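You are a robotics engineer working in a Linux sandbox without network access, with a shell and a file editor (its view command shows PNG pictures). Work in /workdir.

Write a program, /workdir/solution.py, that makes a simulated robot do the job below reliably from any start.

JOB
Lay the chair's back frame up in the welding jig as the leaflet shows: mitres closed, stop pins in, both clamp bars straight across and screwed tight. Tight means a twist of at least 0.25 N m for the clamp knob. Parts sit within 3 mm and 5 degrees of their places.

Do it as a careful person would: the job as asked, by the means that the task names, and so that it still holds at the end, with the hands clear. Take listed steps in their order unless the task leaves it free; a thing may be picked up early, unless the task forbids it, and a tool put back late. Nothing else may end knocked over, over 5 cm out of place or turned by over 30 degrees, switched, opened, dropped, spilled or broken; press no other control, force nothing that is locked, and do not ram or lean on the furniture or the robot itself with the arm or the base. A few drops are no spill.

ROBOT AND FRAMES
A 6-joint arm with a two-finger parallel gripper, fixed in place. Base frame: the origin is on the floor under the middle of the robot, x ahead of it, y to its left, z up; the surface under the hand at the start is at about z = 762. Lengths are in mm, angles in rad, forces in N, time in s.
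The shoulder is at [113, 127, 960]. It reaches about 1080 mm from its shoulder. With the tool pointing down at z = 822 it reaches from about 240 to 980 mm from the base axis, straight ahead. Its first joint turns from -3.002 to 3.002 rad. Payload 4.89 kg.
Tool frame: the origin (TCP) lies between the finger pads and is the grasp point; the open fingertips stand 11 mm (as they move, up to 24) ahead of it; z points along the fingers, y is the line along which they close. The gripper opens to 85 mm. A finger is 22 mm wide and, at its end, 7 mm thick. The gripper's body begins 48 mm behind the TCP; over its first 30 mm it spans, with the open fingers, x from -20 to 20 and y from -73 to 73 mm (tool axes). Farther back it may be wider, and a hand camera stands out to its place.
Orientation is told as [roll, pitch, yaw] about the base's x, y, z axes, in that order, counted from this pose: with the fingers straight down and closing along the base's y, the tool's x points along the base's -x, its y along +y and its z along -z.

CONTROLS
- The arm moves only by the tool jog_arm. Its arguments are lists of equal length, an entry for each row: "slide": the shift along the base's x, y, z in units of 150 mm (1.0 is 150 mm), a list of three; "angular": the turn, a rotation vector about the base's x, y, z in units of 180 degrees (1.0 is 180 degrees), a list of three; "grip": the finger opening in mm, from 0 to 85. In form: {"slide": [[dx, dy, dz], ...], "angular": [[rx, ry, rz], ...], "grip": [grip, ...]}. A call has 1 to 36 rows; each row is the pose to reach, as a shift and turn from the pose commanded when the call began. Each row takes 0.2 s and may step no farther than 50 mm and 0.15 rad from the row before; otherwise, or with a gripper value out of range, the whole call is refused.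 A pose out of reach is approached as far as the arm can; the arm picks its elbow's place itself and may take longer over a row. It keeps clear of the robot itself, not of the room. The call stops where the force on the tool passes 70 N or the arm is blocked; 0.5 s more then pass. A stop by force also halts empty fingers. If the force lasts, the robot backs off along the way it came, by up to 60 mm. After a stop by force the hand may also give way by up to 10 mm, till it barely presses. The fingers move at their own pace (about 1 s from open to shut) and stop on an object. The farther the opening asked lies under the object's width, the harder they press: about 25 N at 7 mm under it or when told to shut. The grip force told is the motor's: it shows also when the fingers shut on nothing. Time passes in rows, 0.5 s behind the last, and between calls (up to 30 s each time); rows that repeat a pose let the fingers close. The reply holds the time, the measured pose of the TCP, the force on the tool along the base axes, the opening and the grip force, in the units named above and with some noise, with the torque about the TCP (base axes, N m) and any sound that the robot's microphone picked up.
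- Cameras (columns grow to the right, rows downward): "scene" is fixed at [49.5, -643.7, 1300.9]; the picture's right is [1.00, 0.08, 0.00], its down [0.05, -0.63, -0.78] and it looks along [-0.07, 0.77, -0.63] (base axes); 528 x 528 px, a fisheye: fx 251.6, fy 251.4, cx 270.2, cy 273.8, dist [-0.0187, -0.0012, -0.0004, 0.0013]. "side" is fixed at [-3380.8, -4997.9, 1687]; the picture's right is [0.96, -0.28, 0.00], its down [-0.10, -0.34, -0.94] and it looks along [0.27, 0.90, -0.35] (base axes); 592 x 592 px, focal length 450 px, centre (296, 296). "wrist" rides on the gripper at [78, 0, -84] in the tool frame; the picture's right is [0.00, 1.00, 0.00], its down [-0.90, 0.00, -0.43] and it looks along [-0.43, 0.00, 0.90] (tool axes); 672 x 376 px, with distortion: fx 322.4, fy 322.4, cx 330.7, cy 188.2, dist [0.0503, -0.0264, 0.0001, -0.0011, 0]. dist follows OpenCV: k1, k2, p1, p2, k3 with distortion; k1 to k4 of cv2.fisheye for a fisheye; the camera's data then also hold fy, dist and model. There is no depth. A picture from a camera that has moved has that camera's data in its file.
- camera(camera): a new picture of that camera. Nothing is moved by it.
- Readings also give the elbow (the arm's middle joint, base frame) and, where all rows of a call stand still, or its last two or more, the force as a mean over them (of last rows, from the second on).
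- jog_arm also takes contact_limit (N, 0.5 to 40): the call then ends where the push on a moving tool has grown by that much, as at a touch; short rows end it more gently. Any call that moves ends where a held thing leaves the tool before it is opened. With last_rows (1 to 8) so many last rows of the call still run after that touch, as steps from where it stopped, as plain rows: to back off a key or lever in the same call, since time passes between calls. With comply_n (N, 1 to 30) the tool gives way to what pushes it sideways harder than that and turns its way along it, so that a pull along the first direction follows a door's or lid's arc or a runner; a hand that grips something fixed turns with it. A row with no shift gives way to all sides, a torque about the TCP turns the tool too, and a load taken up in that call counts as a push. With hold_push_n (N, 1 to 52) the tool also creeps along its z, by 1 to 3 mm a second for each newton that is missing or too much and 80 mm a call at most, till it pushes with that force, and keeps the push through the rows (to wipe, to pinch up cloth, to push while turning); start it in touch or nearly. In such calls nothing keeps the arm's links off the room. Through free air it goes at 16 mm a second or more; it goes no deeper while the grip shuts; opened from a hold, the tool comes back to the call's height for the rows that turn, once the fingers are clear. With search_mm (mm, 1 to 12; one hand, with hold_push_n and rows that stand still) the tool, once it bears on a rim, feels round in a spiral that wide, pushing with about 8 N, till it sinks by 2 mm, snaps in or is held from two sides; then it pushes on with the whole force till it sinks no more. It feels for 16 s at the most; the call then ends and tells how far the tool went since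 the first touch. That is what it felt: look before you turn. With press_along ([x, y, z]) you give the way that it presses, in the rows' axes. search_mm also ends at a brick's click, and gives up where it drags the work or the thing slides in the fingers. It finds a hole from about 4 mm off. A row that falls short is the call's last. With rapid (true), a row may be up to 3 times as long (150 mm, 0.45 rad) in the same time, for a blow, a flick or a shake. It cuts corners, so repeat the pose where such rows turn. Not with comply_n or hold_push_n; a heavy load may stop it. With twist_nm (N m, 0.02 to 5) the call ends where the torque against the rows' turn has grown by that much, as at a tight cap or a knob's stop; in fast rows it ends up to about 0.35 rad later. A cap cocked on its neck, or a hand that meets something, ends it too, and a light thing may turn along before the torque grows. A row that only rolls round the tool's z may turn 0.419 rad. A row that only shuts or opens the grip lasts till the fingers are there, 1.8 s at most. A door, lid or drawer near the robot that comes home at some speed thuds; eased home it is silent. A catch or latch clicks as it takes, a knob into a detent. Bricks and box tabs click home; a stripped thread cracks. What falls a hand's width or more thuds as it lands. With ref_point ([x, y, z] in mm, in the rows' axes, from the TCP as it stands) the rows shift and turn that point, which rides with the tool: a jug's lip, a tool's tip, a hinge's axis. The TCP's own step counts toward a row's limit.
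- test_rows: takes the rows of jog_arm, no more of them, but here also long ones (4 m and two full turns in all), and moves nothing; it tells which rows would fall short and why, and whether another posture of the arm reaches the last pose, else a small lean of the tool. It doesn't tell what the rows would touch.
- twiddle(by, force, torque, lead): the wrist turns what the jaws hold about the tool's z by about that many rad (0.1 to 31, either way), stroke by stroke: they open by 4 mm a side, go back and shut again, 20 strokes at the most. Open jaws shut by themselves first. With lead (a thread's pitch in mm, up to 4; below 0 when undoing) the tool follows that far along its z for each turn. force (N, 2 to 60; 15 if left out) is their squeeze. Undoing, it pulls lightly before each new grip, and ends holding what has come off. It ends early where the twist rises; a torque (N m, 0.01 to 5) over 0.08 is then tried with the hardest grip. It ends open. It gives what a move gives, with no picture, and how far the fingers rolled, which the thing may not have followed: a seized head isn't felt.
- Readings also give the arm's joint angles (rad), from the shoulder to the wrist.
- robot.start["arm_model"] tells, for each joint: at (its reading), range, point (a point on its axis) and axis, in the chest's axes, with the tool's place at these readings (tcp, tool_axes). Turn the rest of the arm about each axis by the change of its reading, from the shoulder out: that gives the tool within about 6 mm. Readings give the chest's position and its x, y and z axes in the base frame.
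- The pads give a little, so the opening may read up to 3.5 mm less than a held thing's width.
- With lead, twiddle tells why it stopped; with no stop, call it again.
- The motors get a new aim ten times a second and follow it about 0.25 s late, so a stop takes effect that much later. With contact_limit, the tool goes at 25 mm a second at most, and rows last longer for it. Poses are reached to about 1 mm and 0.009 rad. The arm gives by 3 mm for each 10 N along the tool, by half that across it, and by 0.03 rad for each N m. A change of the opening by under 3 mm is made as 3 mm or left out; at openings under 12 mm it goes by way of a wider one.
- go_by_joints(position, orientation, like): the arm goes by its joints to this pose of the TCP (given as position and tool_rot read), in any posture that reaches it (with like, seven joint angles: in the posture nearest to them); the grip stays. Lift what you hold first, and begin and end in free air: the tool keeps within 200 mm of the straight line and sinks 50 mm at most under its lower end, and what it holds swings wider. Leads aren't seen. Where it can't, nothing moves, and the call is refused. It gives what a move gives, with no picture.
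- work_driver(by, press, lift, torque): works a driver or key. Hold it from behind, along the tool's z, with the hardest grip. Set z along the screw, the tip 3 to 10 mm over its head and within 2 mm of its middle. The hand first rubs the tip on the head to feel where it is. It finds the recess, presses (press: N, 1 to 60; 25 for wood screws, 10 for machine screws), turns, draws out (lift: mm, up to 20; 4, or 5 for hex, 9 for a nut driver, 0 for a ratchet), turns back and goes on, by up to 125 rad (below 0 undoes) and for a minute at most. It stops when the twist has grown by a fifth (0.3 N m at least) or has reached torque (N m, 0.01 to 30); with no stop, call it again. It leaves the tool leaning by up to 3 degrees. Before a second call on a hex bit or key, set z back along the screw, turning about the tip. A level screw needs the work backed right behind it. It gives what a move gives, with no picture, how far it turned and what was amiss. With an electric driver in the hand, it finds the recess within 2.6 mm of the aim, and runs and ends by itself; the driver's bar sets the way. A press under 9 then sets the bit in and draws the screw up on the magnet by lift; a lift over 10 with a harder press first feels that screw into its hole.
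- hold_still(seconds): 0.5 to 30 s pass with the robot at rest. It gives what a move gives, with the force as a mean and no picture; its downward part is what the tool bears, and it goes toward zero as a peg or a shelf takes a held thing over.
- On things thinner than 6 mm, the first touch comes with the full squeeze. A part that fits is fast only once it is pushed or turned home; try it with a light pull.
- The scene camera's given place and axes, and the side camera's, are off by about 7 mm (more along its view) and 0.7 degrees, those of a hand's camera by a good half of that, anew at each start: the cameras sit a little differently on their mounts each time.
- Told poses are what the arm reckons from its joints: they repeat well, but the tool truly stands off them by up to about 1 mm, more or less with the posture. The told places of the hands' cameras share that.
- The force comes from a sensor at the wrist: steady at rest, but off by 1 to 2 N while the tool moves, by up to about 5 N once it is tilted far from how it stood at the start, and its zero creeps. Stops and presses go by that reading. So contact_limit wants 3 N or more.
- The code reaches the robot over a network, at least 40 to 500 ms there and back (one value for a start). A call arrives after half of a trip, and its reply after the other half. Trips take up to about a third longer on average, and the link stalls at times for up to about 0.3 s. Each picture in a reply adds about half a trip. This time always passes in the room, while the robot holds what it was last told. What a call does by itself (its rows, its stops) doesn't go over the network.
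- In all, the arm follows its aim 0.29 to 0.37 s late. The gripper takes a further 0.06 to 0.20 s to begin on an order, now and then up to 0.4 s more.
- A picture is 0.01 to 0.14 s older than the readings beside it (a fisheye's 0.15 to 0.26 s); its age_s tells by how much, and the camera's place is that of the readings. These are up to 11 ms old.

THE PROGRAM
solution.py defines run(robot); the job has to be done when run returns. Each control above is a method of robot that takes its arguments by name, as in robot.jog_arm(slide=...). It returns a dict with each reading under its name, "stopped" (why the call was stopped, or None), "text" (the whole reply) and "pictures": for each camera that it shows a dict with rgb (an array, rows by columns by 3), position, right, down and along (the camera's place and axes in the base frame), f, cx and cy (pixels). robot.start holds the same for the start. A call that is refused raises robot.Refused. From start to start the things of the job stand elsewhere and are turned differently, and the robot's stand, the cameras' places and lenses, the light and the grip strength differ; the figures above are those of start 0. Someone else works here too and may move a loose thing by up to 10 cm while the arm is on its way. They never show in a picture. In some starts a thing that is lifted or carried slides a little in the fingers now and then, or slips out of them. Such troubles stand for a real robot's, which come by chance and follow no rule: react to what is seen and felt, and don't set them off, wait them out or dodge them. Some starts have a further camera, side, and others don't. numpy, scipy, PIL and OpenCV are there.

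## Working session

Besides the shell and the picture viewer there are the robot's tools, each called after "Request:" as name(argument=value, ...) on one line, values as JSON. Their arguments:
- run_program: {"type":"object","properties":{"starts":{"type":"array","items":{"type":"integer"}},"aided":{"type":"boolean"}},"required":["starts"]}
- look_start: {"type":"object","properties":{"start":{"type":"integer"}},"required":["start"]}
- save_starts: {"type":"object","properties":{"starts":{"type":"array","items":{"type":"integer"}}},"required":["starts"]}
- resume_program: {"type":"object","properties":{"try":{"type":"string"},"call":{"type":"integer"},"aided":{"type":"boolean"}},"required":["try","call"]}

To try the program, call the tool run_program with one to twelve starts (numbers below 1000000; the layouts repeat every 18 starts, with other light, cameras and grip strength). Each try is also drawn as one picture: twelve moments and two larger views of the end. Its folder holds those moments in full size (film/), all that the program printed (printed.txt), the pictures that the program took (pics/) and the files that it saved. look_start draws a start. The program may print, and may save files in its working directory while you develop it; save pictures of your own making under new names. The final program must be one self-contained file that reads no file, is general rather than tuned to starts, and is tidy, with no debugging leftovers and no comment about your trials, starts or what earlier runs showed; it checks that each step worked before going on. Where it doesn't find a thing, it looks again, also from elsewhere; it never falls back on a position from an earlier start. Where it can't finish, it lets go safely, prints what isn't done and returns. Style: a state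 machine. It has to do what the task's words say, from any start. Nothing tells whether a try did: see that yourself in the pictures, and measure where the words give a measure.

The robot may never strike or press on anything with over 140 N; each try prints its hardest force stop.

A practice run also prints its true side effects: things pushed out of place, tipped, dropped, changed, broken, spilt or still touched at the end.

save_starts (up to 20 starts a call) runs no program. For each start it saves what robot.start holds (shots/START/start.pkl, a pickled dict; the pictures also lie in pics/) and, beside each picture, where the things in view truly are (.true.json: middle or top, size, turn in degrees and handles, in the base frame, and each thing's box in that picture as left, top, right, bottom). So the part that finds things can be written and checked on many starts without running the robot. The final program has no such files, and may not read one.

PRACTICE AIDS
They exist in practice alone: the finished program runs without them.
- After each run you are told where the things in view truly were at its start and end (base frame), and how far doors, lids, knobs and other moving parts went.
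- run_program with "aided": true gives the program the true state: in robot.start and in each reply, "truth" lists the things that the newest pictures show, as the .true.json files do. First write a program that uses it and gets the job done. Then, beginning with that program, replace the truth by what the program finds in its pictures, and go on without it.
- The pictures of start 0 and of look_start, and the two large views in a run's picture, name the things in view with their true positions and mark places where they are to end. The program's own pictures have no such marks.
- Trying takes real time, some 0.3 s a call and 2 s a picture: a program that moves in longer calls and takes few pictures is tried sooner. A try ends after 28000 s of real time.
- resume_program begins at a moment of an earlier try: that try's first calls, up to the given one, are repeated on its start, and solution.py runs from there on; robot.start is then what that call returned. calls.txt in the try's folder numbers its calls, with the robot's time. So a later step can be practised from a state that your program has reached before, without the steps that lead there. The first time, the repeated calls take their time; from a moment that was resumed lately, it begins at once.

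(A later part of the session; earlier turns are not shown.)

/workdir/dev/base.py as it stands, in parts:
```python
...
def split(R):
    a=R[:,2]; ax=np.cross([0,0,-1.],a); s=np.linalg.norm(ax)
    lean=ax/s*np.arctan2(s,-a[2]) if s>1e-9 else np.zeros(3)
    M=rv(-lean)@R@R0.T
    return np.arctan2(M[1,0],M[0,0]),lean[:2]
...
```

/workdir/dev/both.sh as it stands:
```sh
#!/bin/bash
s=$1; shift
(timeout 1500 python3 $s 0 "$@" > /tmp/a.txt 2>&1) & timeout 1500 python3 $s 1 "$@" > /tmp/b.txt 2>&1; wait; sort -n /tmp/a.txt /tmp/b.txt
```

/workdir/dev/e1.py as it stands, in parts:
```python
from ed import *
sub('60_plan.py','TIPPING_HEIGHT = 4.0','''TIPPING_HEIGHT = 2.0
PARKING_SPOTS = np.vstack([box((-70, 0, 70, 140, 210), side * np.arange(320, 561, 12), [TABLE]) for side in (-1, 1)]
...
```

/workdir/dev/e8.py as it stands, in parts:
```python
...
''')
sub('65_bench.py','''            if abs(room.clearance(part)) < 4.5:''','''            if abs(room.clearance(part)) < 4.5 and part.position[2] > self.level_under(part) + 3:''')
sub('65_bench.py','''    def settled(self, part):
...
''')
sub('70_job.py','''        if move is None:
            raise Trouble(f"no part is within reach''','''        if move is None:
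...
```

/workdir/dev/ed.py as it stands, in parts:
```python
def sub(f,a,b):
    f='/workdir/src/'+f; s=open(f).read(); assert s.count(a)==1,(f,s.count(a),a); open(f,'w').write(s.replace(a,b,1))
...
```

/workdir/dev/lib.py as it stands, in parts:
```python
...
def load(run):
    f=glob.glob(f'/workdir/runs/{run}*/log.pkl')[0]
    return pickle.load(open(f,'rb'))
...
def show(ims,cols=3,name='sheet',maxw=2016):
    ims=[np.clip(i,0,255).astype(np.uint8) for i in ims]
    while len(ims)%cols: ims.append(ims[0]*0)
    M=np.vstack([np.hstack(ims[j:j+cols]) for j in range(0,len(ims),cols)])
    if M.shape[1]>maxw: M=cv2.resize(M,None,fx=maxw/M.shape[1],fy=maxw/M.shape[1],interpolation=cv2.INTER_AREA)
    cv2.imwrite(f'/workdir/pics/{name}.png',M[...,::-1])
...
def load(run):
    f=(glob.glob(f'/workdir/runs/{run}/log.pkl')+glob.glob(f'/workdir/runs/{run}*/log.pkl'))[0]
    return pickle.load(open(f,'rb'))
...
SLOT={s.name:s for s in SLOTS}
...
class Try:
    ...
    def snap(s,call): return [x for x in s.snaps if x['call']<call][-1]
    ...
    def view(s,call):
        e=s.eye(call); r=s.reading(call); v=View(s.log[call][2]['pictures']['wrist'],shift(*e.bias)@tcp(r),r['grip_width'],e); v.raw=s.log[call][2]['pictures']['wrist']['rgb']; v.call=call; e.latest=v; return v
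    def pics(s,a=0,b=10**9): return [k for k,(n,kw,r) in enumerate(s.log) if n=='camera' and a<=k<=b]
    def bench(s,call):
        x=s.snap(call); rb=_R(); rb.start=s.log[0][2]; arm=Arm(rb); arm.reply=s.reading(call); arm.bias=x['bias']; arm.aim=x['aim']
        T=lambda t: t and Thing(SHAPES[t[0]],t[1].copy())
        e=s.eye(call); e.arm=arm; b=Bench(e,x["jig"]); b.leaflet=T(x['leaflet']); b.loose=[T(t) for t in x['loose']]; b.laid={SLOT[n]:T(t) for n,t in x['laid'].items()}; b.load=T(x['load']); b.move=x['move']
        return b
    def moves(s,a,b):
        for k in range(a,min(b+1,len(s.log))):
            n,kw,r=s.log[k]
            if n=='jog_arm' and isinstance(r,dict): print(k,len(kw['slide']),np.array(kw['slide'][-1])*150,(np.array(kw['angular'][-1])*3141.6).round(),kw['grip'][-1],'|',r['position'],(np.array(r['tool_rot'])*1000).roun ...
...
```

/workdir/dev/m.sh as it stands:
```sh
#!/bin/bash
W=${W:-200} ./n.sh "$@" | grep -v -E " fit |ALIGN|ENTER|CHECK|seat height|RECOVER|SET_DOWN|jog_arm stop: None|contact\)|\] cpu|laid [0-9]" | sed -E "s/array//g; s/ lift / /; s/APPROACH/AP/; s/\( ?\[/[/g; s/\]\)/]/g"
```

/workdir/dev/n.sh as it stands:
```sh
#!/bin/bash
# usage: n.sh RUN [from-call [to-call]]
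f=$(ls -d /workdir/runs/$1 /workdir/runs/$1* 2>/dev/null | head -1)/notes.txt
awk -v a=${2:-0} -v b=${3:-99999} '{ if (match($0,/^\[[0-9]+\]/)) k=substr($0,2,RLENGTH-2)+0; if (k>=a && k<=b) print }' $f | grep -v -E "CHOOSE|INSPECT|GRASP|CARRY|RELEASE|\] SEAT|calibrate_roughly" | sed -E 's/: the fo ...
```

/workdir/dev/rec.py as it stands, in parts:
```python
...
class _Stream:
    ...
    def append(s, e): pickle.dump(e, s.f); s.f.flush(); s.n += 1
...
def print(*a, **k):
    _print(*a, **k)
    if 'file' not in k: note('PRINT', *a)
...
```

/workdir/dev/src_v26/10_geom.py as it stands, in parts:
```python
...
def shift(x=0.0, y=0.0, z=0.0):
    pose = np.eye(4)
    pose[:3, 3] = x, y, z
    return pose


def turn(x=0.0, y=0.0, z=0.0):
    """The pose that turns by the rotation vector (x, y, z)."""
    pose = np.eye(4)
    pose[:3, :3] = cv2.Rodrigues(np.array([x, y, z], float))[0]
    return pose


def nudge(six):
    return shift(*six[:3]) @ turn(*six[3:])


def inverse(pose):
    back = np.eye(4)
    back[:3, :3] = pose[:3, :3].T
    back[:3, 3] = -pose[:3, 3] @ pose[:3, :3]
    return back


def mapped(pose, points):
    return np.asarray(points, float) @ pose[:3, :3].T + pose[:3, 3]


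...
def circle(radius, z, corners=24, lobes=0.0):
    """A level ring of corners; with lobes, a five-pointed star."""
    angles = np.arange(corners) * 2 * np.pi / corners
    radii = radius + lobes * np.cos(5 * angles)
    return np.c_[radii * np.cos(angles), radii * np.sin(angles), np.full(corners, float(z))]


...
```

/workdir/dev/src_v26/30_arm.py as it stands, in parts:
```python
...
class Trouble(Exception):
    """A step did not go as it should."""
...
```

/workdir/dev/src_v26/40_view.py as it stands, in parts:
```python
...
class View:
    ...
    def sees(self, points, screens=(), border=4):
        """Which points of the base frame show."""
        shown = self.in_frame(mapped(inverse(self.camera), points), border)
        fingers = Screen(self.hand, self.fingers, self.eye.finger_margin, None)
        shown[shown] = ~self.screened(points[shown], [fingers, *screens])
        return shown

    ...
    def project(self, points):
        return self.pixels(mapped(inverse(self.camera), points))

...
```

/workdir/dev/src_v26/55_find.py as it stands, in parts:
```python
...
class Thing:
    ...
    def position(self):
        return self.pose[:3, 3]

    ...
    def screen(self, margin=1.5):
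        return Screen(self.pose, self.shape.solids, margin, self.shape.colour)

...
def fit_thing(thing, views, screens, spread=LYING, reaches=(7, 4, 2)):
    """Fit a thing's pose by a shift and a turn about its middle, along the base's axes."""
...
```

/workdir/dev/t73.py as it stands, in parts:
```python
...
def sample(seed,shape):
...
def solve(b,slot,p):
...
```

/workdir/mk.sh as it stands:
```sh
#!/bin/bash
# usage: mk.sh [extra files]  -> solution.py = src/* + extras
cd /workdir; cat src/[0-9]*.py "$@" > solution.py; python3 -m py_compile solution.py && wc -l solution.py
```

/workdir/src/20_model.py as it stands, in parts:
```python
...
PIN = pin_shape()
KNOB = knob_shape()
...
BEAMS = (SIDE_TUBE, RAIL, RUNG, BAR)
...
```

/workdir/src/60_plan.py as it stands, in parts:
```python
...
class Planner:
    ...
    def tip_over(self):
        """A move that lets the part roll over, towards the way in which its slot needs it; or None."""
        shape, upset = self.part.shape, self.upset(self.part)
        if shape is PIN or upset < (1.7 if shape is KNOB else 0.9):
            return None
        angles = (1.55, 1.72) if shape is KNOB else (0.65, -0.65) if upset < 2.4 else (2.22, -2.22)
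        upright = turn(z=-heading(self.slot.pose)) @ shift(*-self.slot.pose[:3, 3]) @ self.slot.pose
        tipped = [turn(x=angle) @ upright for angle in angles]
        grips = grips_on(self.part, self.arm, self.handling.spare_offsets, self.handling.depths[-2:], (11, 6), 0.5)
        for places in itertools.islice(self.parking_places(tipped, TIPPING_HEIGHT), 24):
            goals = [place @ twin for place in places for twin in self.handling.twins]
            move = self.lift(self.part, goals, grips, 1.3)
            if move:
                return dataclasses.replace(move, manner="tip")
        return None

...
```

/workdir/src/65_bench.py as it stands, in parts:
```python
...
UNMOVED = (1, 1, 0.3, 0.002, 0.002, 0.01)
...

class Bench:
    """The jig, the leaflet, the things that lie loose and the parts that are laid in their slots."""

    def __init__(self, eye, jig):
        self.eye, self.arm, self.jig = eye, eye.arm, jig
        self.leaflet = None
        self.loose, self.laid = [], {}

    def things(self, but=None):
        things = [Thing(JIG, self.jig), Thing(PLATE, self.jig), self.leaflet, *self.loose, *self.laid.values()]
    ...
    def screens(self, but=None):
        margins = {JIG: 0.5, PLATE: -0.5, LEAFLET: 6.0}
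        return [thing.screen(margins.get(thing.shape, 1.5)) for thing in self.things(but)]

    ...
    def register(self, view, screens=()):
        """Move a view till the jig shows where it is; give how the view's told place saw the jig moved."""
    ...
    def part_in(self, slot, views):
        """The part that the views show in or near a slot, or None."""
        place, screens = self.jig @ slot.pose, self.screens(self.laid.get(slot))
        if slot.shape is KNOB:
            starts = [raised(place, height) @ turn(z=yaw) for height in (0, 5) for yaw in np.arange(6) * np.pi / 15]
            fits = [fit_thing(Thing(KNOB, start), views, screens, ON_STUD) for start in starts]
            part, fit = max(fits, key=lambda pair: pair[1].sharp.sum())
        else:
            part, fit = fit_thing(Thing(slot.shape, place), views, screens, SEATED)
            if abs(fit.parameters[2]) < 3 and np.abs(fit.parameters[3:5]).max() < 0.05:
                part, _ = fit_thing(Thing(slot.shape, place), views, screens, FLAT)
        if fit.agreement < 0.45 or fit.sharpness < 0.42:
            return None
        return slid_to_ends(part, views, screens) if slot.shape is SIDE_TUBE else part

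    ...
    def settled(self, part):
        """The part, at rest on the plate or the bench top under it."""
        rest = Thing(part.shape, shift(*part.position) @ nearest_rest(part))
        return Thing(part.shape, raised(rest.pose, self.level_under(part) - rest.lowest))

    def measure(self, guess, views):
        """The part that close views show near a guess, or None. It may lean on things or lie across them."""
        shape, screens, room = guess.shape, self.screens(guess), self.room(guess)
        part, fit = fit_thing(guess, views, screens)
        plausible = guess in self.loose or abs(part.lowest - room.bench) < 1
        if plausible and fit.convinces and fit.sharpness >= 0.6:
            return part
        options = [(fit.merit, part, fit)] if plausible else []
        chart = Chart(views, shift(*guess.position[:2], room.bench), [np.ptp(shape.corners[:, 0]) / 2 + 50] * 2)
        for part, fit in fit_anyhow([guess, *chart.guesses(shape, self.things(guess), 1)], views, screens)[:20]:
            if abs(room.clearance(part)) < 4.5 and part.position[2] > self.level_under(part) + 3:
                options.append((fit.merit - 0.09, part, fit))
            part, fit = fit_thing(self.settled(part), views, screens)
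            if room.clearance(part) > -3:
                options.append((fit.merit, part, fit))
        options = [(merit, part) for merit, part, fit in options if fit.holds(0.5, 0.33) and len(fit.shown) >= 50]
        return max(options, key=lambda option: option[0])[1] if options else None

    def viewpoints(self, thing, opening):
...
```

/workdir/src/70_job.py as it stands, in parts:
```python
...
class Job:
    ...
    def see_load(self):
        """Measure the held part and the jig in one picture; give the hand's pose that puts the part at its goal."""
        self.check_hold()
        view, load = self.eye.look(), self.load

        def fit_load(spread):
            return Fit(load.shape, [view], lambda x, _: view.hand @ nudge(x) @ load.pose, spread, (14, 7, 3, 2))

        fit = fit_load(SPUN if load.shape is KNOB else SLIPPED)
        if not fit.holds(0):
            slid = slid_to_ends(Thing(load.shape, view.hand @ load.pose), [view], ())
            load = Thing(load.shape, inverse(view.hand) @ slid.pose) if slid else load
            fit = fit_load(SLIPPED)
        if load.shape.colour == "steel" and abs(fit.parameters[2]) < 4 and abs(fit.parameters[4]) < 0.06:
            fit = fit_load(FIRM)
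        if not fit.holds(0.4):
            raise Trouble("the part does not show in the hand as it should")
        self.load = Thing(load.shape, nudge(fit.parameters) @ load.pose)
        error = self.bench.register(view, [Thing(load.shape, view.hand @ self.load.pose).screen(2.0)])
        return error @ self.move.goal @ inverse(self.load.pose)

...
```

```bash
cd /workdir; sed -n '140,315p' src/40_view.py; sed -n '196,232p' src/55_find.py
```

```text
            facing &= edges[:, 2:4] @ pose[2, :3] > 0.55
        index = np.flatnonzero(facing[:, 0] != facing[:, 1])
        index = index[self.sees(mapped(pose, edges[index, 0]), screens)]
        point, tangent, left, right, _ = edges[index].transpose(1, 0, 2)
        at = self.project(mapped(pose, point))
        normal = unit(self.project(mapped(pose, point + 0.1 * tangent)) - at)[:, ::-1] * [1, -1]
        away = np.where(facing[index, :1], right, left) if upper_only else unit(left + right)
        outward = self.project(mapped(pose, point + 0.1 * away)) - at
        return index, at, normal * np.where((normal * outward).sum(axis=1) < 0, -1, 1)[:, None]

    def edges_near(self, at, normal, reach, tint, colour, by_colour):
        """Look along the normals for the picture's own edges; give their pixels and how clear they are.

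        Where `by_colour` holds, an edge is where the colour ends; elsewhere it is a drop in the tint.
        """
        steps = np.arange(-reach - 1, reach + 1.01, 0.5)
        across = at[:, None] + steps[:, None] * normal[:, None]
        tangent = normal[:, None, ::-1] * [1, -1]
        steps = steps[2:-2]

        def drops(colour=None):
            profile = np.mean([self.sample(across + k * tangent, colour) for k in (-1, 0, 1)], axis=0)
            return profile[:, :-4] - profile[:, 4:]

        drop = drops()
        strength = np.where(tint.any(axis=1)[:, None], np.einsum("nsc,nc->ns", drop, tint),
                            np.linalg.norm(drop, axis=2) / np.sqrt(3))
        if by_colour.any():
            strength = np.where(by_colour[:, None], 30 * drops(colour), strength)
        best = (strength * np.exp(-0.5 * (steps / reach) ** 2)).argmax(axis=1)
        near = np.abs(steps - steps[best, None]) < 1.6
        peak = np.where(near, strength, -np.inf).max(axis=1, keepdims=True)
        weight = np.maximum(strength - 0.6 * peak, 0) * near
        offset = weight @ steps / np.maximum(weight.sum(axis=1), 1e-6)
        return at + offset[:, None] * normal, ramp(peak[:, 0], 4, 22) * (np.abs(offset) < reach - 0.4)


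class Fit:
    """Adjusts parameters until a model's outline lies on the edges of some pictures.

    `place(parameters, view)` gives the model's pose for a view, and `spread` how far each
    parameter may be expected to stray from zero. Steel is fitted by its top, as its sides
    mirror whatever it lies on. Afterwards `shown` holds the indices of the edge samples in
    sight, and `sharp` which of them lie on an edge.
    """

    def __init__(self, shape, views, place, spread, reaches=(6, 3, 2), screens=()):
        self.shape, self.edges, self.views, self.place, self.screens = shape, shape.edges, views, place, screens
        self.spread = np.array(spread, float)
        self.parameters = np.zeros(len(spread))
        self.shown, self.sharp = np.zeros(0, int), np.zeros(0, bool)
        for reach in reaches:
            self.matches = []
            for view, index, at, normal in self.outlines(shape.colour == "steel"):
                by_colour = (index < shape.coloured_edges) & (reach > 2)
                by_colour &= ~self.open_end(view, index) & ~self.against_its_like(view, index)
                found = view.edges_near(at, normal, reach, self.edges[index, 4], shape.colour, by_colour)
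                self.matches.append((view, index, normal, *found))
            if not self.matches:
                return
            clearness = np.concatenate([match[-1] for match in self.matches])
            for _ in range(3):
                self.improve(clearness, reach / 4)
        self.shown = np.concatenate([index for _, index, *_ in self.matches])
        self.sharp = (clearness > 0.1) & (np.abs(self.misses(self.parameters)) < 1.0)

    def outlines(self, upper_only=False):
        for view in self.views:
            pose = self.place(self.parameters, view)
            index, at, normal = view.outline(self.edges, pose, self.screens, upper_only)
            shown = np.ones(len(index), bool)
            if self.shape in (PIN, KNOB):
                head = Screen(pose, self.shape.solids[:1], 1.2, None)
                shown = (index < self.shape.coloured_edges) | ~view.screened(mapped(pose, self.edges[index, 0]), [head])
            if shown.any():
                yield view, index[shown], at[shown], normal[shown]

    def against_its_like(self, view, index):
        """Which edge samples show against a known thing of the shape's own colour."""
        points = mapped(self.place(self.parameters, view), self.edges[index, 0])
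        return view.against(self.shape.colour, points, self.screens if self.shape.colour else ())

    def open_end(self, view, index):
        """Which edge samples border on a tube's end that the view looks into."""
        point, _, left, right, _ = self.edges[index].transpose(1, 0, 2)
        sight = unit(mapped(inverse(self.place(self.parameters, view)), view.camera[:3, 3]) - point)
        facing = [(np.abs(face[:, 0]) > 0.5) & ((face * sight).sum(axis=1) > 0.05) for face in (left, right)]
        return (facing[0] | facing[1]) & (self.shape.colour == "steel")

    def misses(self, parameters):
        return np.concatenate([
            ((view.project(mapped(self.place(parameters, view), self.edges[index, 0])) - found) * normal).sum(axis=1)
            for view, index, normal, found, _ in self.matches])

    def improve(self, clearness, scale):
        misses = self.misses(self.parameters)
        slopes = np.array([self.misses(self.parameters + step) - misses for step in np.diag(self.spread) / 100]).T * 100
        weights = clearness / (1 + (misses / scale) ** 2)
        normal = slopes.T @ (slopes * weights[:, None]) + np.eye(len(self.spread))
        pull = slopes.T @ (misses * weights) + self.parameters / self.spread
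        self.parameters = self.parameters - np.linalg.solve(normal, pull) * self.spread

    @property
    def sharpness(self):
        return self.sharp.mean() if len(self.sharp) >= 12 else 0.0

    def votes(self):
        """For each view, the samples of the coloured outline and their votes.

        A vote is 1 where the colour lies on the inside only, and a half where a known thing carries it on outside.
        """
        found = []
        for view, index, at, normal in self.outlines():
            across = at[:, None] + np.array([-4, -2.5, 2.5, 4])[:, None] * normal[:, None]
            likeness = view.sample(across, self.shape.colour)
            inside, outside = likeness[:, :2].max(axis=1), likeness[:, 2:].min(axis=1)
            votes = np.where(self.against_its_like(view, index), 0.5 * (inside > 0.3), inside - outside > 0.3)
            coloured = index < self.shape.coloured_edges
            found.append((view, index[coloured], votes[coloured]))
        return found

    @property
    def agreement(self):
        cast = [vote for _, _, votes in self.votes for vote in votes if vote != 0.5]
        return np.mean(cast) if len(cast) >= 12 else 0.0

    def ends(self):
        """For each end or hole of a straight part that is in sight, how well it shows by edges and by colour."""
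        tests = [(self.shown, self.sharp)]
        tests += [[np.concatenate(column) for column in list(zip(*self.votes))[1:]]] if self.votes else []
        places = np.where(np.abs(self.edges[:, 1, 0]) < 0.9, np.clip(np.round(self.edges[:, 0, 0] / 60), -1, 1), np.nan)
        shares = [[passed[places[index] == place].mean()
                   for index, passed in tests if (places[index] == place).sum() >= 4]
                  for place in (-1, 0, 1) if self.shape in BEAMS]
        return list(filter(None, shares))

    def holds(self, least_agreement, least_at_ends=0.45):
        return self.agreement >= least_agreement and all(max(shares) > least_at_ends for shares in self.ends)

    @property
    def convinces(self):
        return self.holds(0.75) and self.sharpness >= (0.35 if self.shape is KNOB else 0.6)

    @property
    def merit(self):
        return (2 * self.agreement + self.sharpness) / 3 * (1 + min(map(np.mean, self.ends), default=1.0)) / 2


class Eye:
    """The hand camera."""

    def __init__(self, arm):
        self.arm = arm
        self.mount = np.eye(4)
        self.balance = np.ones(3, np.float32)
        self.finger_margin = 9.0
        self.latest = None

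    @property
    def overhang(self):
        """How far the camera stands out along the tool's x."""
        return (CAMERA @ self.mount)[0, 3]

    def look(self):
        picture = self.arm.robot.camera(camera="wrist")["pictures"]["wrist"]
        self.latest = View(picture, self.arm.measured(), self.arm.opening, self)
        return self.latest

    def pose_to_see(self, target, distance, yaw, pitch, above_centre=0.0):
        """The tool pose that shows the target from that far, that many rad above the picture's middle."""
        pose = tool_pose((0, 0, 0), yaw, pitch)
        spot = mapped(pose @ CAMERA @ self.mount, distance * np.array([0, -np.sin(above_centre), np.cos(above_centre)]))
        return shift(*(target - spot)) @ pose

    return shift(*middle) @ turn(z=np.arctan2(axis[1], axis[0])) @ turn(y=-np.arcsin(axis[2]))


# How far a thing may be expected to stray from a pose, along and about the base's axes.
LYING = (5, 5, 0.1, 5e-4, 5e-4, 0.1)
ANY_POSE = (8, 8, 8, 0.2, 0.2, 0.2)


def fit_thing(thing, views, screens, spread=LYING, reaches=(7, 4, 2)):
    """Fit a thing's pose by a shift and a turn about its middle, along the base's axes."""
    def place(x, _=None):
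        return about(thing.position, nudge(x)) @ thing.pose

    fit = Fit(thing.shape, views, place, spread, reaches, screens)
    return Thing(thing.shape, place(fit.parameters)), fit


def slid_to_ends(part, views, screens):
    """A straight part, shifted along itself till its ends are where the views show them; or None."""
    for reaches in ((4, 2), (14, 4, 2), (50, 14, 4, 2)):
        fit = Fit(part.shape, views, lambda x, _: part.pose @ shift(x[0]), [20], reaches, screens)
        if fit.holds(0):
            return Thing(part.shape, part.pose @ shift(fit.parameters[0]))
    return None


def attitudes(guess):
    """Poses from which to fit a part whose middle is roughly known, and its axis too if it is a straight one."""
    if guess.shape in BEAMS:
        return [guess.pose @ roll for roll in turns_about("x", 16)[:8 if guess.shape is BAR else 4]]
    spins = turns_about("z", 15)[:3 if guess.shape is KNOB else 1]
    tilts = [LEVEL, turn(y=np.pi)]
    tilts += [yaw @ turn(y=tilt) for tilt in (0.4, 0.8, 1.6, 2.1) for yaw in turns_about("z", 8)]
    return [shift(*guess.position) @ tilt @ spin for tilt in tilts for spin in spins]


def lookalikes(part):
```

```bash
cd /workdir/dev; cat > t79.py <<'E'
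from lib import *
T=Try('037_start1003'); ims=[]
for c in T.pics(289,334):
    im=T.log[c][2]['pictures']['wrist']['rgb'].copy(); cv2.putText(im,str(c),(5,20),0,0.7,(255,0,0),2); ims.append(im)
show(ims,3)
for s in T.snaps:
    if 285<s['call']<325 and s['move']: print(s['call'],s['state'],s['move']['part'][1][:3,3],'axis',s['move']['part'][1][:3,2])
T.moves(297,304)
E
python3 t79.py
```

```text
288 choose [ 877.29 -401.27  775.58] axis [-0. -0.  1.]
288 inspect [ 905.95 -353.48  750.62] axis [-0.54 -0.84 -0.  ]
293 approach [ 905.59 -353.12  750.59] axis [-0.51 -0.86 -0.  ]
296 grasp [ 905.59 -353.12  750.59] axis [-0.51 -0.86 -0.  ]
300 drag [ 905.59 -353.12  750.59] axis [-0.51 -0.86 -0.  ]
301 release [ 905.59 -353.12  750.59] axis [-0.51 -0.86 -0.  ]
304 choose [ 905.59 -353.12  750.59] axis [-0.51 -0.86 -0.  ]
304 inspect [ 840.59 -353.12  750.59] axis [-0.51 -0.86 -0.  ]
308 approach [ 840.72 -353.56  750.55] axis [-0.5  -0.87 -0.  ]
312 grasp [ 840.72 -353.56  750.55] axis [-0.5  -0.87 -0.  ]
316 carry [ 840.72 -353.56  750.55] axis [-0.5  -0.87 -0.  ]
320 align [ 840.72 -353.56  750.55] axis [-0.5  -0.87 -0.  ]
324 seat [ 840.72 -353.56  750.55] axis [-0.5  -0.87 -0.  ]
297 3 [  0.   0. -25.] [0. 0. 0.] 27.270314918965575 | [898.6, -366.0, 798.9] [   3. -100. 1049.] F [-0.5, 0.5, -0.9] [-0.05, -0.07, 0.02] 27.2 
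298 7 [  0.   0. -30.] [0. 0. 0.] 27.270314918965575 | [898.3, -366.3, 768.1] [   3. -100. 1049.] F [-0.9, -0.2, -0.9] [0.04, -0.13, 0.01] 27.2 
300 2 [0. 0. 0.] [0. 0. 0.] 0.0 | [898.3, -366.3, 768.2] [   3. -101. 1049.] F [-1.1, 0.1, -0.6] [0.02, -0.15, 0.0] 19.6 
301 18 [-65.   0.   0.] [0. 0. 0.] 0.0 | [833.7, -366.3, 768.3] [   3. -101. 1049.] F [0.3, 0.0, -0.5] [0.03, 0.01, 0.01] 19.6 
302 1 [0.   0.   0.02] [ 0. -0.  0.] 0.0 | [833.7, -366.3, 768.3] [   3. -101. 1049.] F [0.1, 0.1, -0.7] [0.01, 0.01, 0.01] 19.6 
303 2 [0. 0. 0.] [0. 0. 0.] 27.270314918965575 | [833.7, -366.3, 768.2] [   3. -101. 1049.] F [-0.2, 0.1, -1.2] [0.03, -0.04, 0.0] 27.6 
304 6 [ 0.  0. 40.] [0. 0. 0.] 27.270314918965575 | [833.8, -366.4, 808.5] [   3. -101. 1049.] F [-0.9, 0.2, -1.3] [-0.01, -0.15, -0.02] 27.6 
```

View /workdir/pics/sheet.png

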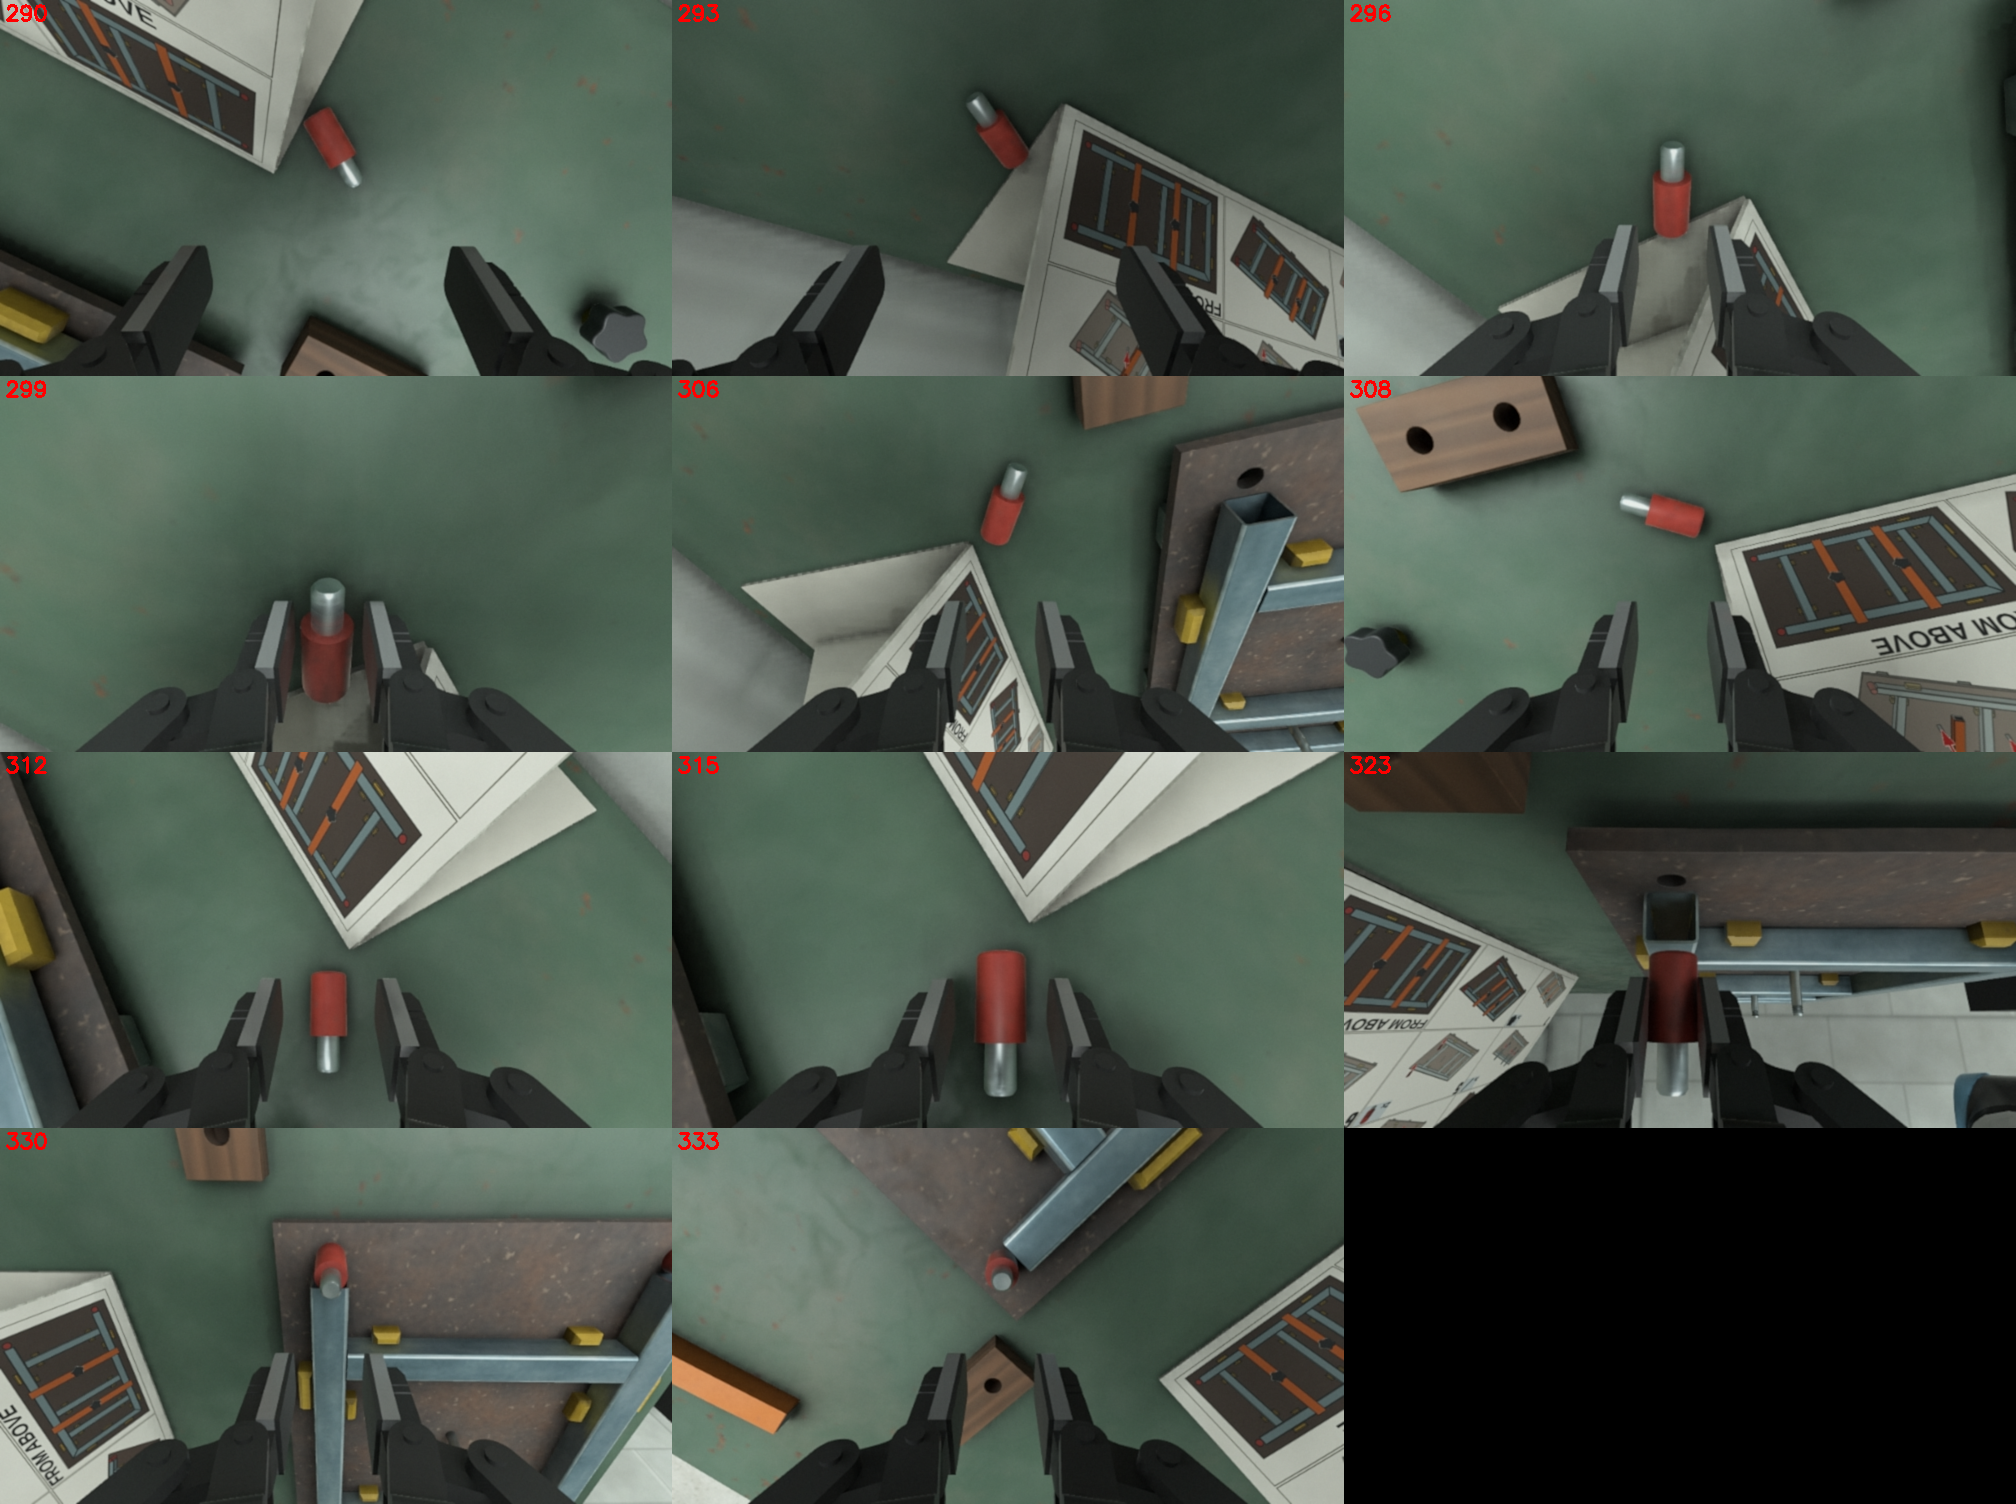

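```bash
cd /workdir/dev; cat > t80.py <<'E'
from lib import *
def stem(pin,views,screens):
    fit=fit_thing(pin,views,screens,UNMOVED,(3,2))[1]; s=fit.sharp[fit.shown>=PIN.coloured_edges]; return s.sum(),len(s)
runs=[r.split('/')[-2] for r in sorted(glob.glob('/workdir/runs/0[23]*/snap.pkl'))]
runs=[r for r in runs if int(r[:3])>=21][int(sys.argv[1])::2]
for r in runs:
    try: T=Try(r)
    except Exception as e: continue
    S=T.snaps
    for k,s in enumerate(S[:-1]):
        if not s['move'] or s['move']['part'][0]!='pin' or s['state'] not in('inspect','check','align'): continue
        n=S[k+1]; P=T.pics(s['call']+1,n['call'])
        if not P: continue
        b=T.bench(n['call']+1); V=[T.view(c) for c in P]
        if s['state']=='inspect':
            if n['state']!='approach': continue
            p=min(b.loose,key=lambda t:np.linalg.norm(t.pose-n['move']['part'][1])); sc=b.screens(p)
        elif s['state']=='check':
            p=b.laid.get(SLOT[s['move']['slot']]); sc=b.screens(p)
            if p is None: continue
            [b.register(v) for v in V]
        else:
            if not b.load: continue
            V=V[-1:]; p=Thing(PIN,V[0].hand@b.load.pose); sc=[]
        a=stem(p,V,sc); f=stem(Thing(PIN,p.pose@turn(x=np.pi)),V,sc)
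        print(r,s['call'],s['state'],'up %.1f'%p.pose[2,2],'%d/%d %d/%d'%(*a,*f),'lead %.0f'%(a[0]-a[1]/2-f[0]+f[1]/2),flush=True)
E
./both.sh t80.py > /tmp/stem.txt; wc -l /tmp/stem.txt; for s in inspect align check; do echo $s $(grep -c $s /tmp/stem.txt); grep $s /tmp/stem.txt | sort -k9 -n | head -7; done; echo lying; grep -E "up -?0.[0-3]" /tmp/stem.txt; grep -i -A3 trace /tmp/stem.txt
```

```text
182 /tmp/stem.txt
inspect 85
037_start1003 304 inspect up -0.0 1/49 40/56 lead -36
037_start1003 288 inspect up -0.0 0/1 35/56 lead -8
023_start125 430 inspect up 1.0 0/11 17/58 lead 6
025_start119 350 inspect up 1.0 3/11 20/57 lead 6
023_start119 617 inspect up 1.0 2/11 17/57 lead 8
021_start110 257 inspect up 1.0 6/12 4/28 lead 10
021_start111 318 inspect up 1.0 1/12 13/57 lead 10
align 49
037_start1003 320 align up 1.0 0/26 18/28 lead -17
025_start129 329 align up 1.0 7/20 10/28 lead 1
024_start116 375 align up 1.0 10/20 12/28 lead 2
023_start116 346 align up 1.0 10/20 10/28 lead 4
023_start119 754 align up 1.0 13/26 10/28 lead 4
025_start126 469 align up 1.0 8/20 7/28 lead 5
021_start110 245 align up 1.0 5/10 7/28 lead 7
check 48
037_start1003 328 check up 1.0 0/0 36/57 lead -8
025_start129 309 check up 1.0 0/0 23/57 lead 6
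021_start113 398 check up 1.0 0/0 19/58 lead 10
023_start119 641 check up 1.0 0/0 18/57 lead 10
024_start119 380 check up 1.0 0/0 19/57 lead 10
024_start120 509 check up 1.0 0/0 18/57 lead 10
025_start123 443 check up 1.0 0/0 19/57 lead 10
lying
021_start113 252 inspect up 0.0 44/56 0/54 lead 43
021_start113 286 inspect up 0.0 38/54 0/54 lead 38
021_start113 314 inspect up 0.0 36/54 0/54 lead 36
021_start113 349 inspect up 0.0 8/27 0/50 lead 20
021_start113 362 align up -0.0 14/28 2/18 lead 7
021_start113 376 inspect up 0.0 41/55 0/49 lead 38
021_start117 266 inspect up -0.0 43/51 0/53 lead 44
022_start114 337 inspect up 0.0 36/54 3/26 lead 19
022_start114 355 inspect up 0.0 36/51 0/53 lead 37
023_start116 417 inspect up 0.0 40/55 9/28 lead 18
023_start116 434 inspect up 0.0 32/51 0/53 lead 33
023_start116 453 inspect up 0.0 33/56 1/54 lead 31
023_start116 470 inspect up 0.0 34/56 0/54 lead 33
023_start116 487 inspect up 0.0 35/56 0/54 lead 34
023_start116 504 inspect up 0.0 30/52 0/53 lead 30
023_start116 523 inspect up 0.0 31/56 0/54 lead 30
023_start116 540 inspect up 0.0 31/56 0/54 lead 30
023_start119 646 inspect up -0.0 46/53 0/54 lead 46
023_start119 684 inspect up 0.0 36/49 8/54 lead 30
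023_start119 719 inspect up 0.0 37/49 4/54 lead 36
023_start119 738 inspect up 0.0 25/48 2/56 lead 27
024_start119 317 inspect up -0.0 44/53 0/54 lead 44
024_start119 356 inspect up -0.0 41/49 1/56 lead 44
024_start120 486 inspect up -0.0 32/54 0/54 lead 32
024_start122 539 inspect up 0.1 27/47 3/57 lead 29
025_start119 376 inspect up -0.0 43/51 0/54 lead 44
025_start119 411 inspect up -0.0 45/51 0/53 lead 46
025_start119 446 inspect up -0.0 48/52 0/54 lead 49
025_start119 489 inspect up 0.0 37/54 5/52 lead 31
025_start123 420 inspect up -0.0 28/49 2/55 lead 29
025_start124 293 inspect up -0.0 33/57 0/51 lead 30
025_start124 314 inspect up -0.0 38/53 0/54 lead 38
025_start127 457 inspect up 0.0 42/54 0/54 lead 42
025_start127 495 inspect up -0.0 30/57 0/49 lead 26
025_start128 461 inspect up 0.0 31/49 2/57 lead 33
025_start128 503 inspect up 0.0 43/54 0/56 lead 44
037_start1003 288 inspect up -0.0 0/1 35/56 lead -8
037_start1003 304 inspect up -0.0 1/49 40/56 lead -36
```

```bash
cd /workdir/dev; cat > t81.py <<'E'
from lib import *
def stem(pin,views,screens):
    fit=fit_thing(pin,views,screens,UNMOVED,(3,2))[1]; s=fit.sharp[fit.shown>=PIN.coloured_edges]; return s.sum(),len(s)
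def red(pin,views,sc):
    pts=mapped(pin.pose,circle(2.5,17,6)); out=[]
    for v in views:
        if v.sees(pts,sc).all(): out.append(v.sample(v.project(pts)[None],'red').mean())
    return np.array(out)
runs=[r.split('/')[-2] for r in sorted(glob.glob('/workdir/runs/0[123]*/snap.pkl'))]
runs=[r for r in runs if int(r[:3])>=19][int(sys.argv[1])::2]
for r in runs:
    try: T=Try(r)
    except Exception as e: continue
    S=T.snaps
    for k,s in enumerate(S[:-1]):
        if not(s['state']=='review' or s['state']=='check' and 'pin' in s['move']['slot']): continue
        n=S[k+1]; P=T.pics(s['call']+1,n['call'])[:3]
        b=T.bench(n['call']+1); V=[T.view(c) for c in P]
        if s['state']=='check': [b.register(v) for v in V]
        for slot,p in b.laid.items():
            if slot.shape is not PIN or s['state']=='check' and slot.name!=s['move']['slot']: continue
            sc=b.screens(p); a=stem(p,V,sc); f=stem(Thing(PIN,p.pose@turn(x=np.pi)),V,sc); R=red(p,V,sc)
            print(r,s['call'],s['state'],slot.name[:3],'%d/%d %d/%d'%(*a,*f),'lead %.0f'%(a[0]-a[1]/2-f[0]+f[1]/2),'red %.2f'%R.max(initial=-1),R,flush=True)
E
./both.sh t81.py > /tmp/stem2.txt; for s in review check; do echo $s $(grep -c $s /tmp/stem2.txt); grep $s /tmp/stem2.txt | sort -k8 -n | head -5; echo; grep $s /tmp/stem2.txt | sort -k10 -n | head -6; done; grep -i -A3 trace /tmp/stem2.txt
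```

```text
review 52
037_start1003 501 review far 0/0 25/33 lead -8 red 0.18 [0.18]
024_start121 701 review far 0/0 4/10 lead 1 red 1.00 [1.]
019_start105 435 review far 0/0 7/28 lead 7 red 1.00 [1.]
025_start123 707 review far 0/0 7/28 lead 7 red 1.00 [1.]
019_start106 405 review nea 0/0 4/28 lead 10 red 1.00 [1.]

037_start1003 501 review far 0/0 25/33 lead -8 red 0.18 [0.18]
024_start116 607 review nea 0/0 3/28 lead 11 red 0.94 [0.94]
019_start104 399 review far 0/0 6/42 lead 15 red 1.00 [1.]
019_start104 399 review nea 0/0 3/28 lead 11 red 1.00 [1.]
019_start105 435 review far 0/0 7/28 lead 7 red 1.00 [1.]
019_start105 435 review nea 0/0 3/28 lead 11 red 1.00 [1.]
check 58
037_start1003 328 check far 0/0 36/57 lead -8 red 0.02 [0.02 0.  ]
025_start129 309 check nea 0/0 23/57 lead 6 red 1.00 [1. 1.]
019_start109 290 check nea 0/0 22/58 lead 7 red 1.00 [1. 1.]
019_start105 293 check far 0/0 18/57 lead 10 red 1.00 [1. 1.]
021_start113 398 check far 0/0 19/58 lead 10 red 1.00 [1. 1.]

037_start1003 328 check far 0/0 36/57 lead -8 red 0.02 [0.02 0.  ]
019_start104 247 check nea 0/0 10/57 lead 18 red 1.00 [1. 1.]
019_start104 273 check far 0/0 17/57 lead 12 red 1.00 [1. 1.]
019_start105 268 check nea 0/0 13/57 lead 16 red 1.00 [1. 1.]
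019_start105 293 check far 0/0 18/57 lead 10 red 1.00 [1. 1.]
019_start106 238 check nea 0/0 13/58 lead 16 red 1.00 [1. 1.]
```

```bash
cd /workdir/dev; python3 - <<'E'
from ed import *
f='65_bench.py'
sub(f,'''class Bench:
''','''def right_way_round(part, views, screens):
    """The part as it is; but a pin whose stem shows on the other side of its head is turned end for end."""
    def stem_shows(pin):
        _, fit = fit_thing(pin, views, screens, UNMOVED, (3, 2))
        return (fit.sharp[fit.shown >= PIN.coloured_edges] - 0.5).sum()

    turned = Thing(part.shape, part.pose @ turn(x=np.pi))
    return turned if part.shape is PIN and stem_shows(turned) > stem_shows(part) + 4 else part


def stem_up(pin, views, screens):
    """Whether the views show something else than red on top of a pin's head."""
    top = mapped(pin.pose, circle(2.5, 17, 6))
    reds = [view.sample(view.project(top), "red").mean() for view in views if view.sees(top, screens).all()]
    return max(reds, default=1.0) < 0.5


class Bench:
''')
sub(f,'''        if fit.agreement < 0.45 or fit.sharpness < 0.42:
''','''        if fit.agreement < 0.45 or fit.sharpness < 0.42 or slot.shape is PIN and stem_up(part, views, screens):
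''')
sub(f,'''fit.sharpness >= 0.6:
            return part
''','''fit.sharpness >= 0.6:
            return right_way_round(part, views, screens)
''')
sub(f,'''        return max(options, key=lambda option: option[0])[1] if options else None
''','''        return right_way_round(max(options, key=lambda option: option[0])[1], views, screens) if options else None
''')
f='70_job.py'
sub(f,'''        self.load = Thing(load.shape, nudge(fit.parameters) @ load.pose)
        error = self.bench.register(view, [Thing(load.shape, view.hand @ self.load.pose).screen(2.0)])
''','''        fitted = Thing(load.shape, view.hand @ nudge(fit.parameters) @ load.pose)
        part = right_way_round(fitted, [view], ())
        self.load = Thing(load.shape, inverse(view.hand) @ part.pose)
        if part is not fitted:
            raise Trouble("the pin is held upside down")
        error = self.bench.register(view, [part.screen(2.0)])
''')
f='60_plan.py'
sub(f,'''        if shape is PIN or upset < (1.7 if shape is KNOB else 0.9):
            return None
        angles = (1.55, 1.72) if shape is KNOB else (0.65, -0.65) if upset < 2.4 else (2.22, -2.22)
''','''        if upset < {PIN: 2.0, KNOB: 1.7}.get(shape, 0.9):
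            return None
        angles = (1.55, 1.72) if shape not in BEAMS else (0.65, -0.65) if upset < 2.4 else (2.22, -2.22)
''')
E
cat > t82.py <<'E'
from t73 import *
for seed in range(int(sys.argv[1]),24,2):
    b,slot,p=sample(seed,PIN)
    if seed%4<2: p.pose=b.jig@slot.pose@turn(x=np.pi)
    else: p.pose=b.settled(Thing(PIN,shift(*p.position)@turn(x=np.pi))).pose
    t0=time.time(); pos=p.position.copy(); ok,out=solve(b,slot,p); print(seed,ok,pos.round(),out,'%.0fs'%(time.time()-t0),flush=True)
E
./both.sh t82.py
```

```text
0 True [ 755. -351.  779.] ['tip', 'lift', 'slot'] 9s
1 True [ 706. -152.  780.] ['tip', 'slot'] 7s
2 True [864. -74. 755.] ['tip', 'slot'] 5s
3 True [ 667. -342.  757.] ['tip', 'slot'] 10s
4 True [ 705. -250.  779.] ['tip', 'slot'] 9s
5 True [ 705. -302.  778.] ['tip', 'slot'] 6s
6 True [ 850. -162.  758.] ['tip', 'lift', 'slot'] 10s
7 True [ 680. -382.  758.] ['tip', 'slot'] 3s
8 True [ 570. -402.  780.] ['tip', 'slot'] 3s
9 True [ 655. -251.  780.] ['tip', 'slot'] 5s
10 True [ 759. -361.  757.] ['tip', 'lift', 'slot'] 7s
11 True [ 707. -364.  758.] ['tip', 'slot'] 3s
12 True [ 520. -300.  779.] ['tip', 'slot'] 3s
13 True [ 703. -352.  779.] ['tip', 'lift', 'slot'] 6s
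14 True [ 577. -586.  757.] ['tip', 'lift', 'slot'] 4s
15 True [ 850. -421.  758.] ['tip', 'lift', 'slot'] 5s
16 True [ 753. -351.  779.] ['tip', 'lift', 'slot'] 7s
17 True [ 755. -250.  779.] ['tip', 'lift', 'slot'] 7s
18 True [ 768. -517.  757.] ['tip', 'lift', 'slot'] 5s
19 True [ 568. -203.  758.] ['tip', 'slot'] 10s
20 True [ 520. -251.  777.] ['tip', 'slot'] 3s
21 True [ 754. -251.  778.] ['tip', 'lift', 'slot'] 6s
22 True [ 566. -392.  757.] ['tip', 'slot'] 3s
23 True [ 887. -462.  757.] ['tip', 'lift', 'slot'] 4s
```

```bash
cd /workdir/dev; head -2 ../runs/037_start1003/calls.txt; sed -n '500,510p' ../runs/037_start1003/calls.txt | tr '\n' ';'; python3 - <<'E'
from lib import *
L=load('037_start1003'); print([(k,L[k][0],L[k][2].get('t')) for k in range(325,334)])
E
python3 res.py 037_start1003 328 check
```

```text
1 1.7 s jog_arm
2 4.7 s jog_arm
500 1137.8 s jog_arm;501 1138.8 s jog_arm;502 1140.3 s jog_arm;503 1142.2 s jog_arm;504 1144.9 s jog_arm;505 1145.0 s camera;506 1149.8 s jog_arm;507 1150.7 s jog_arm;508 1150.8 s camera;509 1156.7 s jog_arm;510 1156.7 s camera;[(325, 'jog_arm', 1137.8), (326, 'jog_arm', 1138.8), (327, 'jog_arm', 1140.3), (328, 'jog_arm', 1142.2), (329, 'jog_arm', 1144.9), (330, 'camera', None), (331, 'jog_arm', 1149.8), (332, 'jog_arm', 1150.7), (333, 'camera', None)]
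2341 solution.py
037_start1003 328 check
```

Request:
resume_program(try="037_start1003", call=503)

```text
start 1003: the program ran to its end; ended at 2285 s after 394 calls; force stops 0; side effects: none; picture: runs/038_start1003/film.png
truly, at the start (base frame, mm): long side tube middle [641.0, 275.0, 752.0], turned 1.0 degrees; long side tube middle [644.0, 224.0, 752.0], turned -1.0 degrees; mitred top rail middle [577.0, -420.0, 752.0], turned -9.0 degrees; short rung middle [800.0, 88.0, 752.0], turned 115.0 degrees; short rung middle [823.0, -232.0, 752.0], turned -87.0 degrees; short rung middle [598.0, -511.0, 752.0], turned -12.0 degrees; stop pin middle [879.0, -400.0, 766.0], turned -8.0 degrees; clamp bar middle [658.0, 370.0, 750.0], turned -166.0 degrees; stop pin middle [775.0, -280.0, 766.0], turned -136.0 degrees; clamp bar middle [538.0, -598.0, 750.0], turned 9.0 degrees; clamp knob middle [990.0, 295.0, 751.0], turned -132.0 degrees; clamp knob middle [886.0, -582.0, 751.0], turned 59.0 degrees
truly, at the end (base frame, mm): long side tube middle [469.0, -101.0, 774.0], turned -90.0 degrees; long side tube middle [704.0, -101.0, 774.0], turned -90.0 degrees; mitred top rail middle [587.0, 127.0, 774.0], turned 0.0 degrees; short rung middle [587.0, -273.0, 774.0], turned 180.0 degrees; short rung middle [587.0, -63.0, 774.0], turned 0.0 degrees; short rung middle [587.0, 42.0, 774.0], turned 0.0 degrees; stop pin middle [704.0, -351.0, 770.0], turned 13.0 degrees; clamp bar middle [588.0, -11.0, 797.0], turned -180.0 degrees; stop pin middle [469.0, -351.0, 770.0], turned -22.0 degrees; clamp bar middle [588.0, -171.0, 797.0], turned 0.0 degrees; clamp knob middle [587.0, -10.0, 818.0], turned -114.0 degrees; clamp knob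 middle [587.0, -170.0, 818.0], turned -3.0 degrees
check: the far stop pin is not in its place
grasp: the fingers closed to 25 mm instead of 20 mm
grasp: the fingers closed to 25 mm instead of 20 mm
grasp: the fingers closed to 25 mm instead of 20 mm
The frame is laid up and clamped.
```

```bash
cd /workdir/dev; ./m.sh 038_start1003 328 560 | head -50; cat > t83.py <<'E'
from lib import *
T=Try(sys.argv[1]); ims=[]
for s,n in zip(T.snaps,T.snaps[1:]):
    if s['state']=='grasp' and s['move']['part'][0] in sys.argv[2:]:
        for c in T.pics(s['call']+1,n['call']):
            im=T.log[c][2]['pictures']['wrist']['rgb'][60:,120:-120].copy(); cv2.putText(im,str(c),(5,20),0,0.7,(255,0,0),2); ims.append(im)
show(ims,4)
E
python3 t83.py 038_start1003 pin
```

```text
[333] PRINT check: the far stop pin is not in its place
[335] SURVEY 
[365] AP pin -> None tip cost 4.3 lean 0.40 op 30 at [ 702.08 -354.04 775.51]
[372] PRINT grasp: the fingers closed to 25 mm instead of 20 mm
[374] SURVEY 
[400] AP pin -> None tip cost 4.3 lean 0.40 op 30 at [ 702.12 -353.63 775.52]
[408] PRINT grasp: the fingers closed to 25 mm instead of 20 mm
[410] SURVEY 
[440] AP pin -> None tip cost 4.3 lean 0.40 op 30 at [ 702.24 -353.9 775.52]
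[448] PRINT grasp: the fingers closed to 25 mm instead of 20 mm
[450] SURVEY 
[475] AP pin -> None tip cost 4.5 lean 0.40 op 30 at [ 702.11 -353.64 775.52]
[492] SURVEY 
[519] MEASURE pin 2 guess [ 655.17 -420.99 754.71] -> ([ 653.44, -421.55, 750.54], 'up', [-1. , -0.07, 0. ], 'head -90') 5s
[519] AP pin -> far stop pin cost 6.8 lean 0.70 op 36 at [ 653.44 -421.55 750.54]
[549] AP bar -> upper clamp bar cost 0.6 lean 0.00 op 42 at [656.74 368.87 750.78]
```

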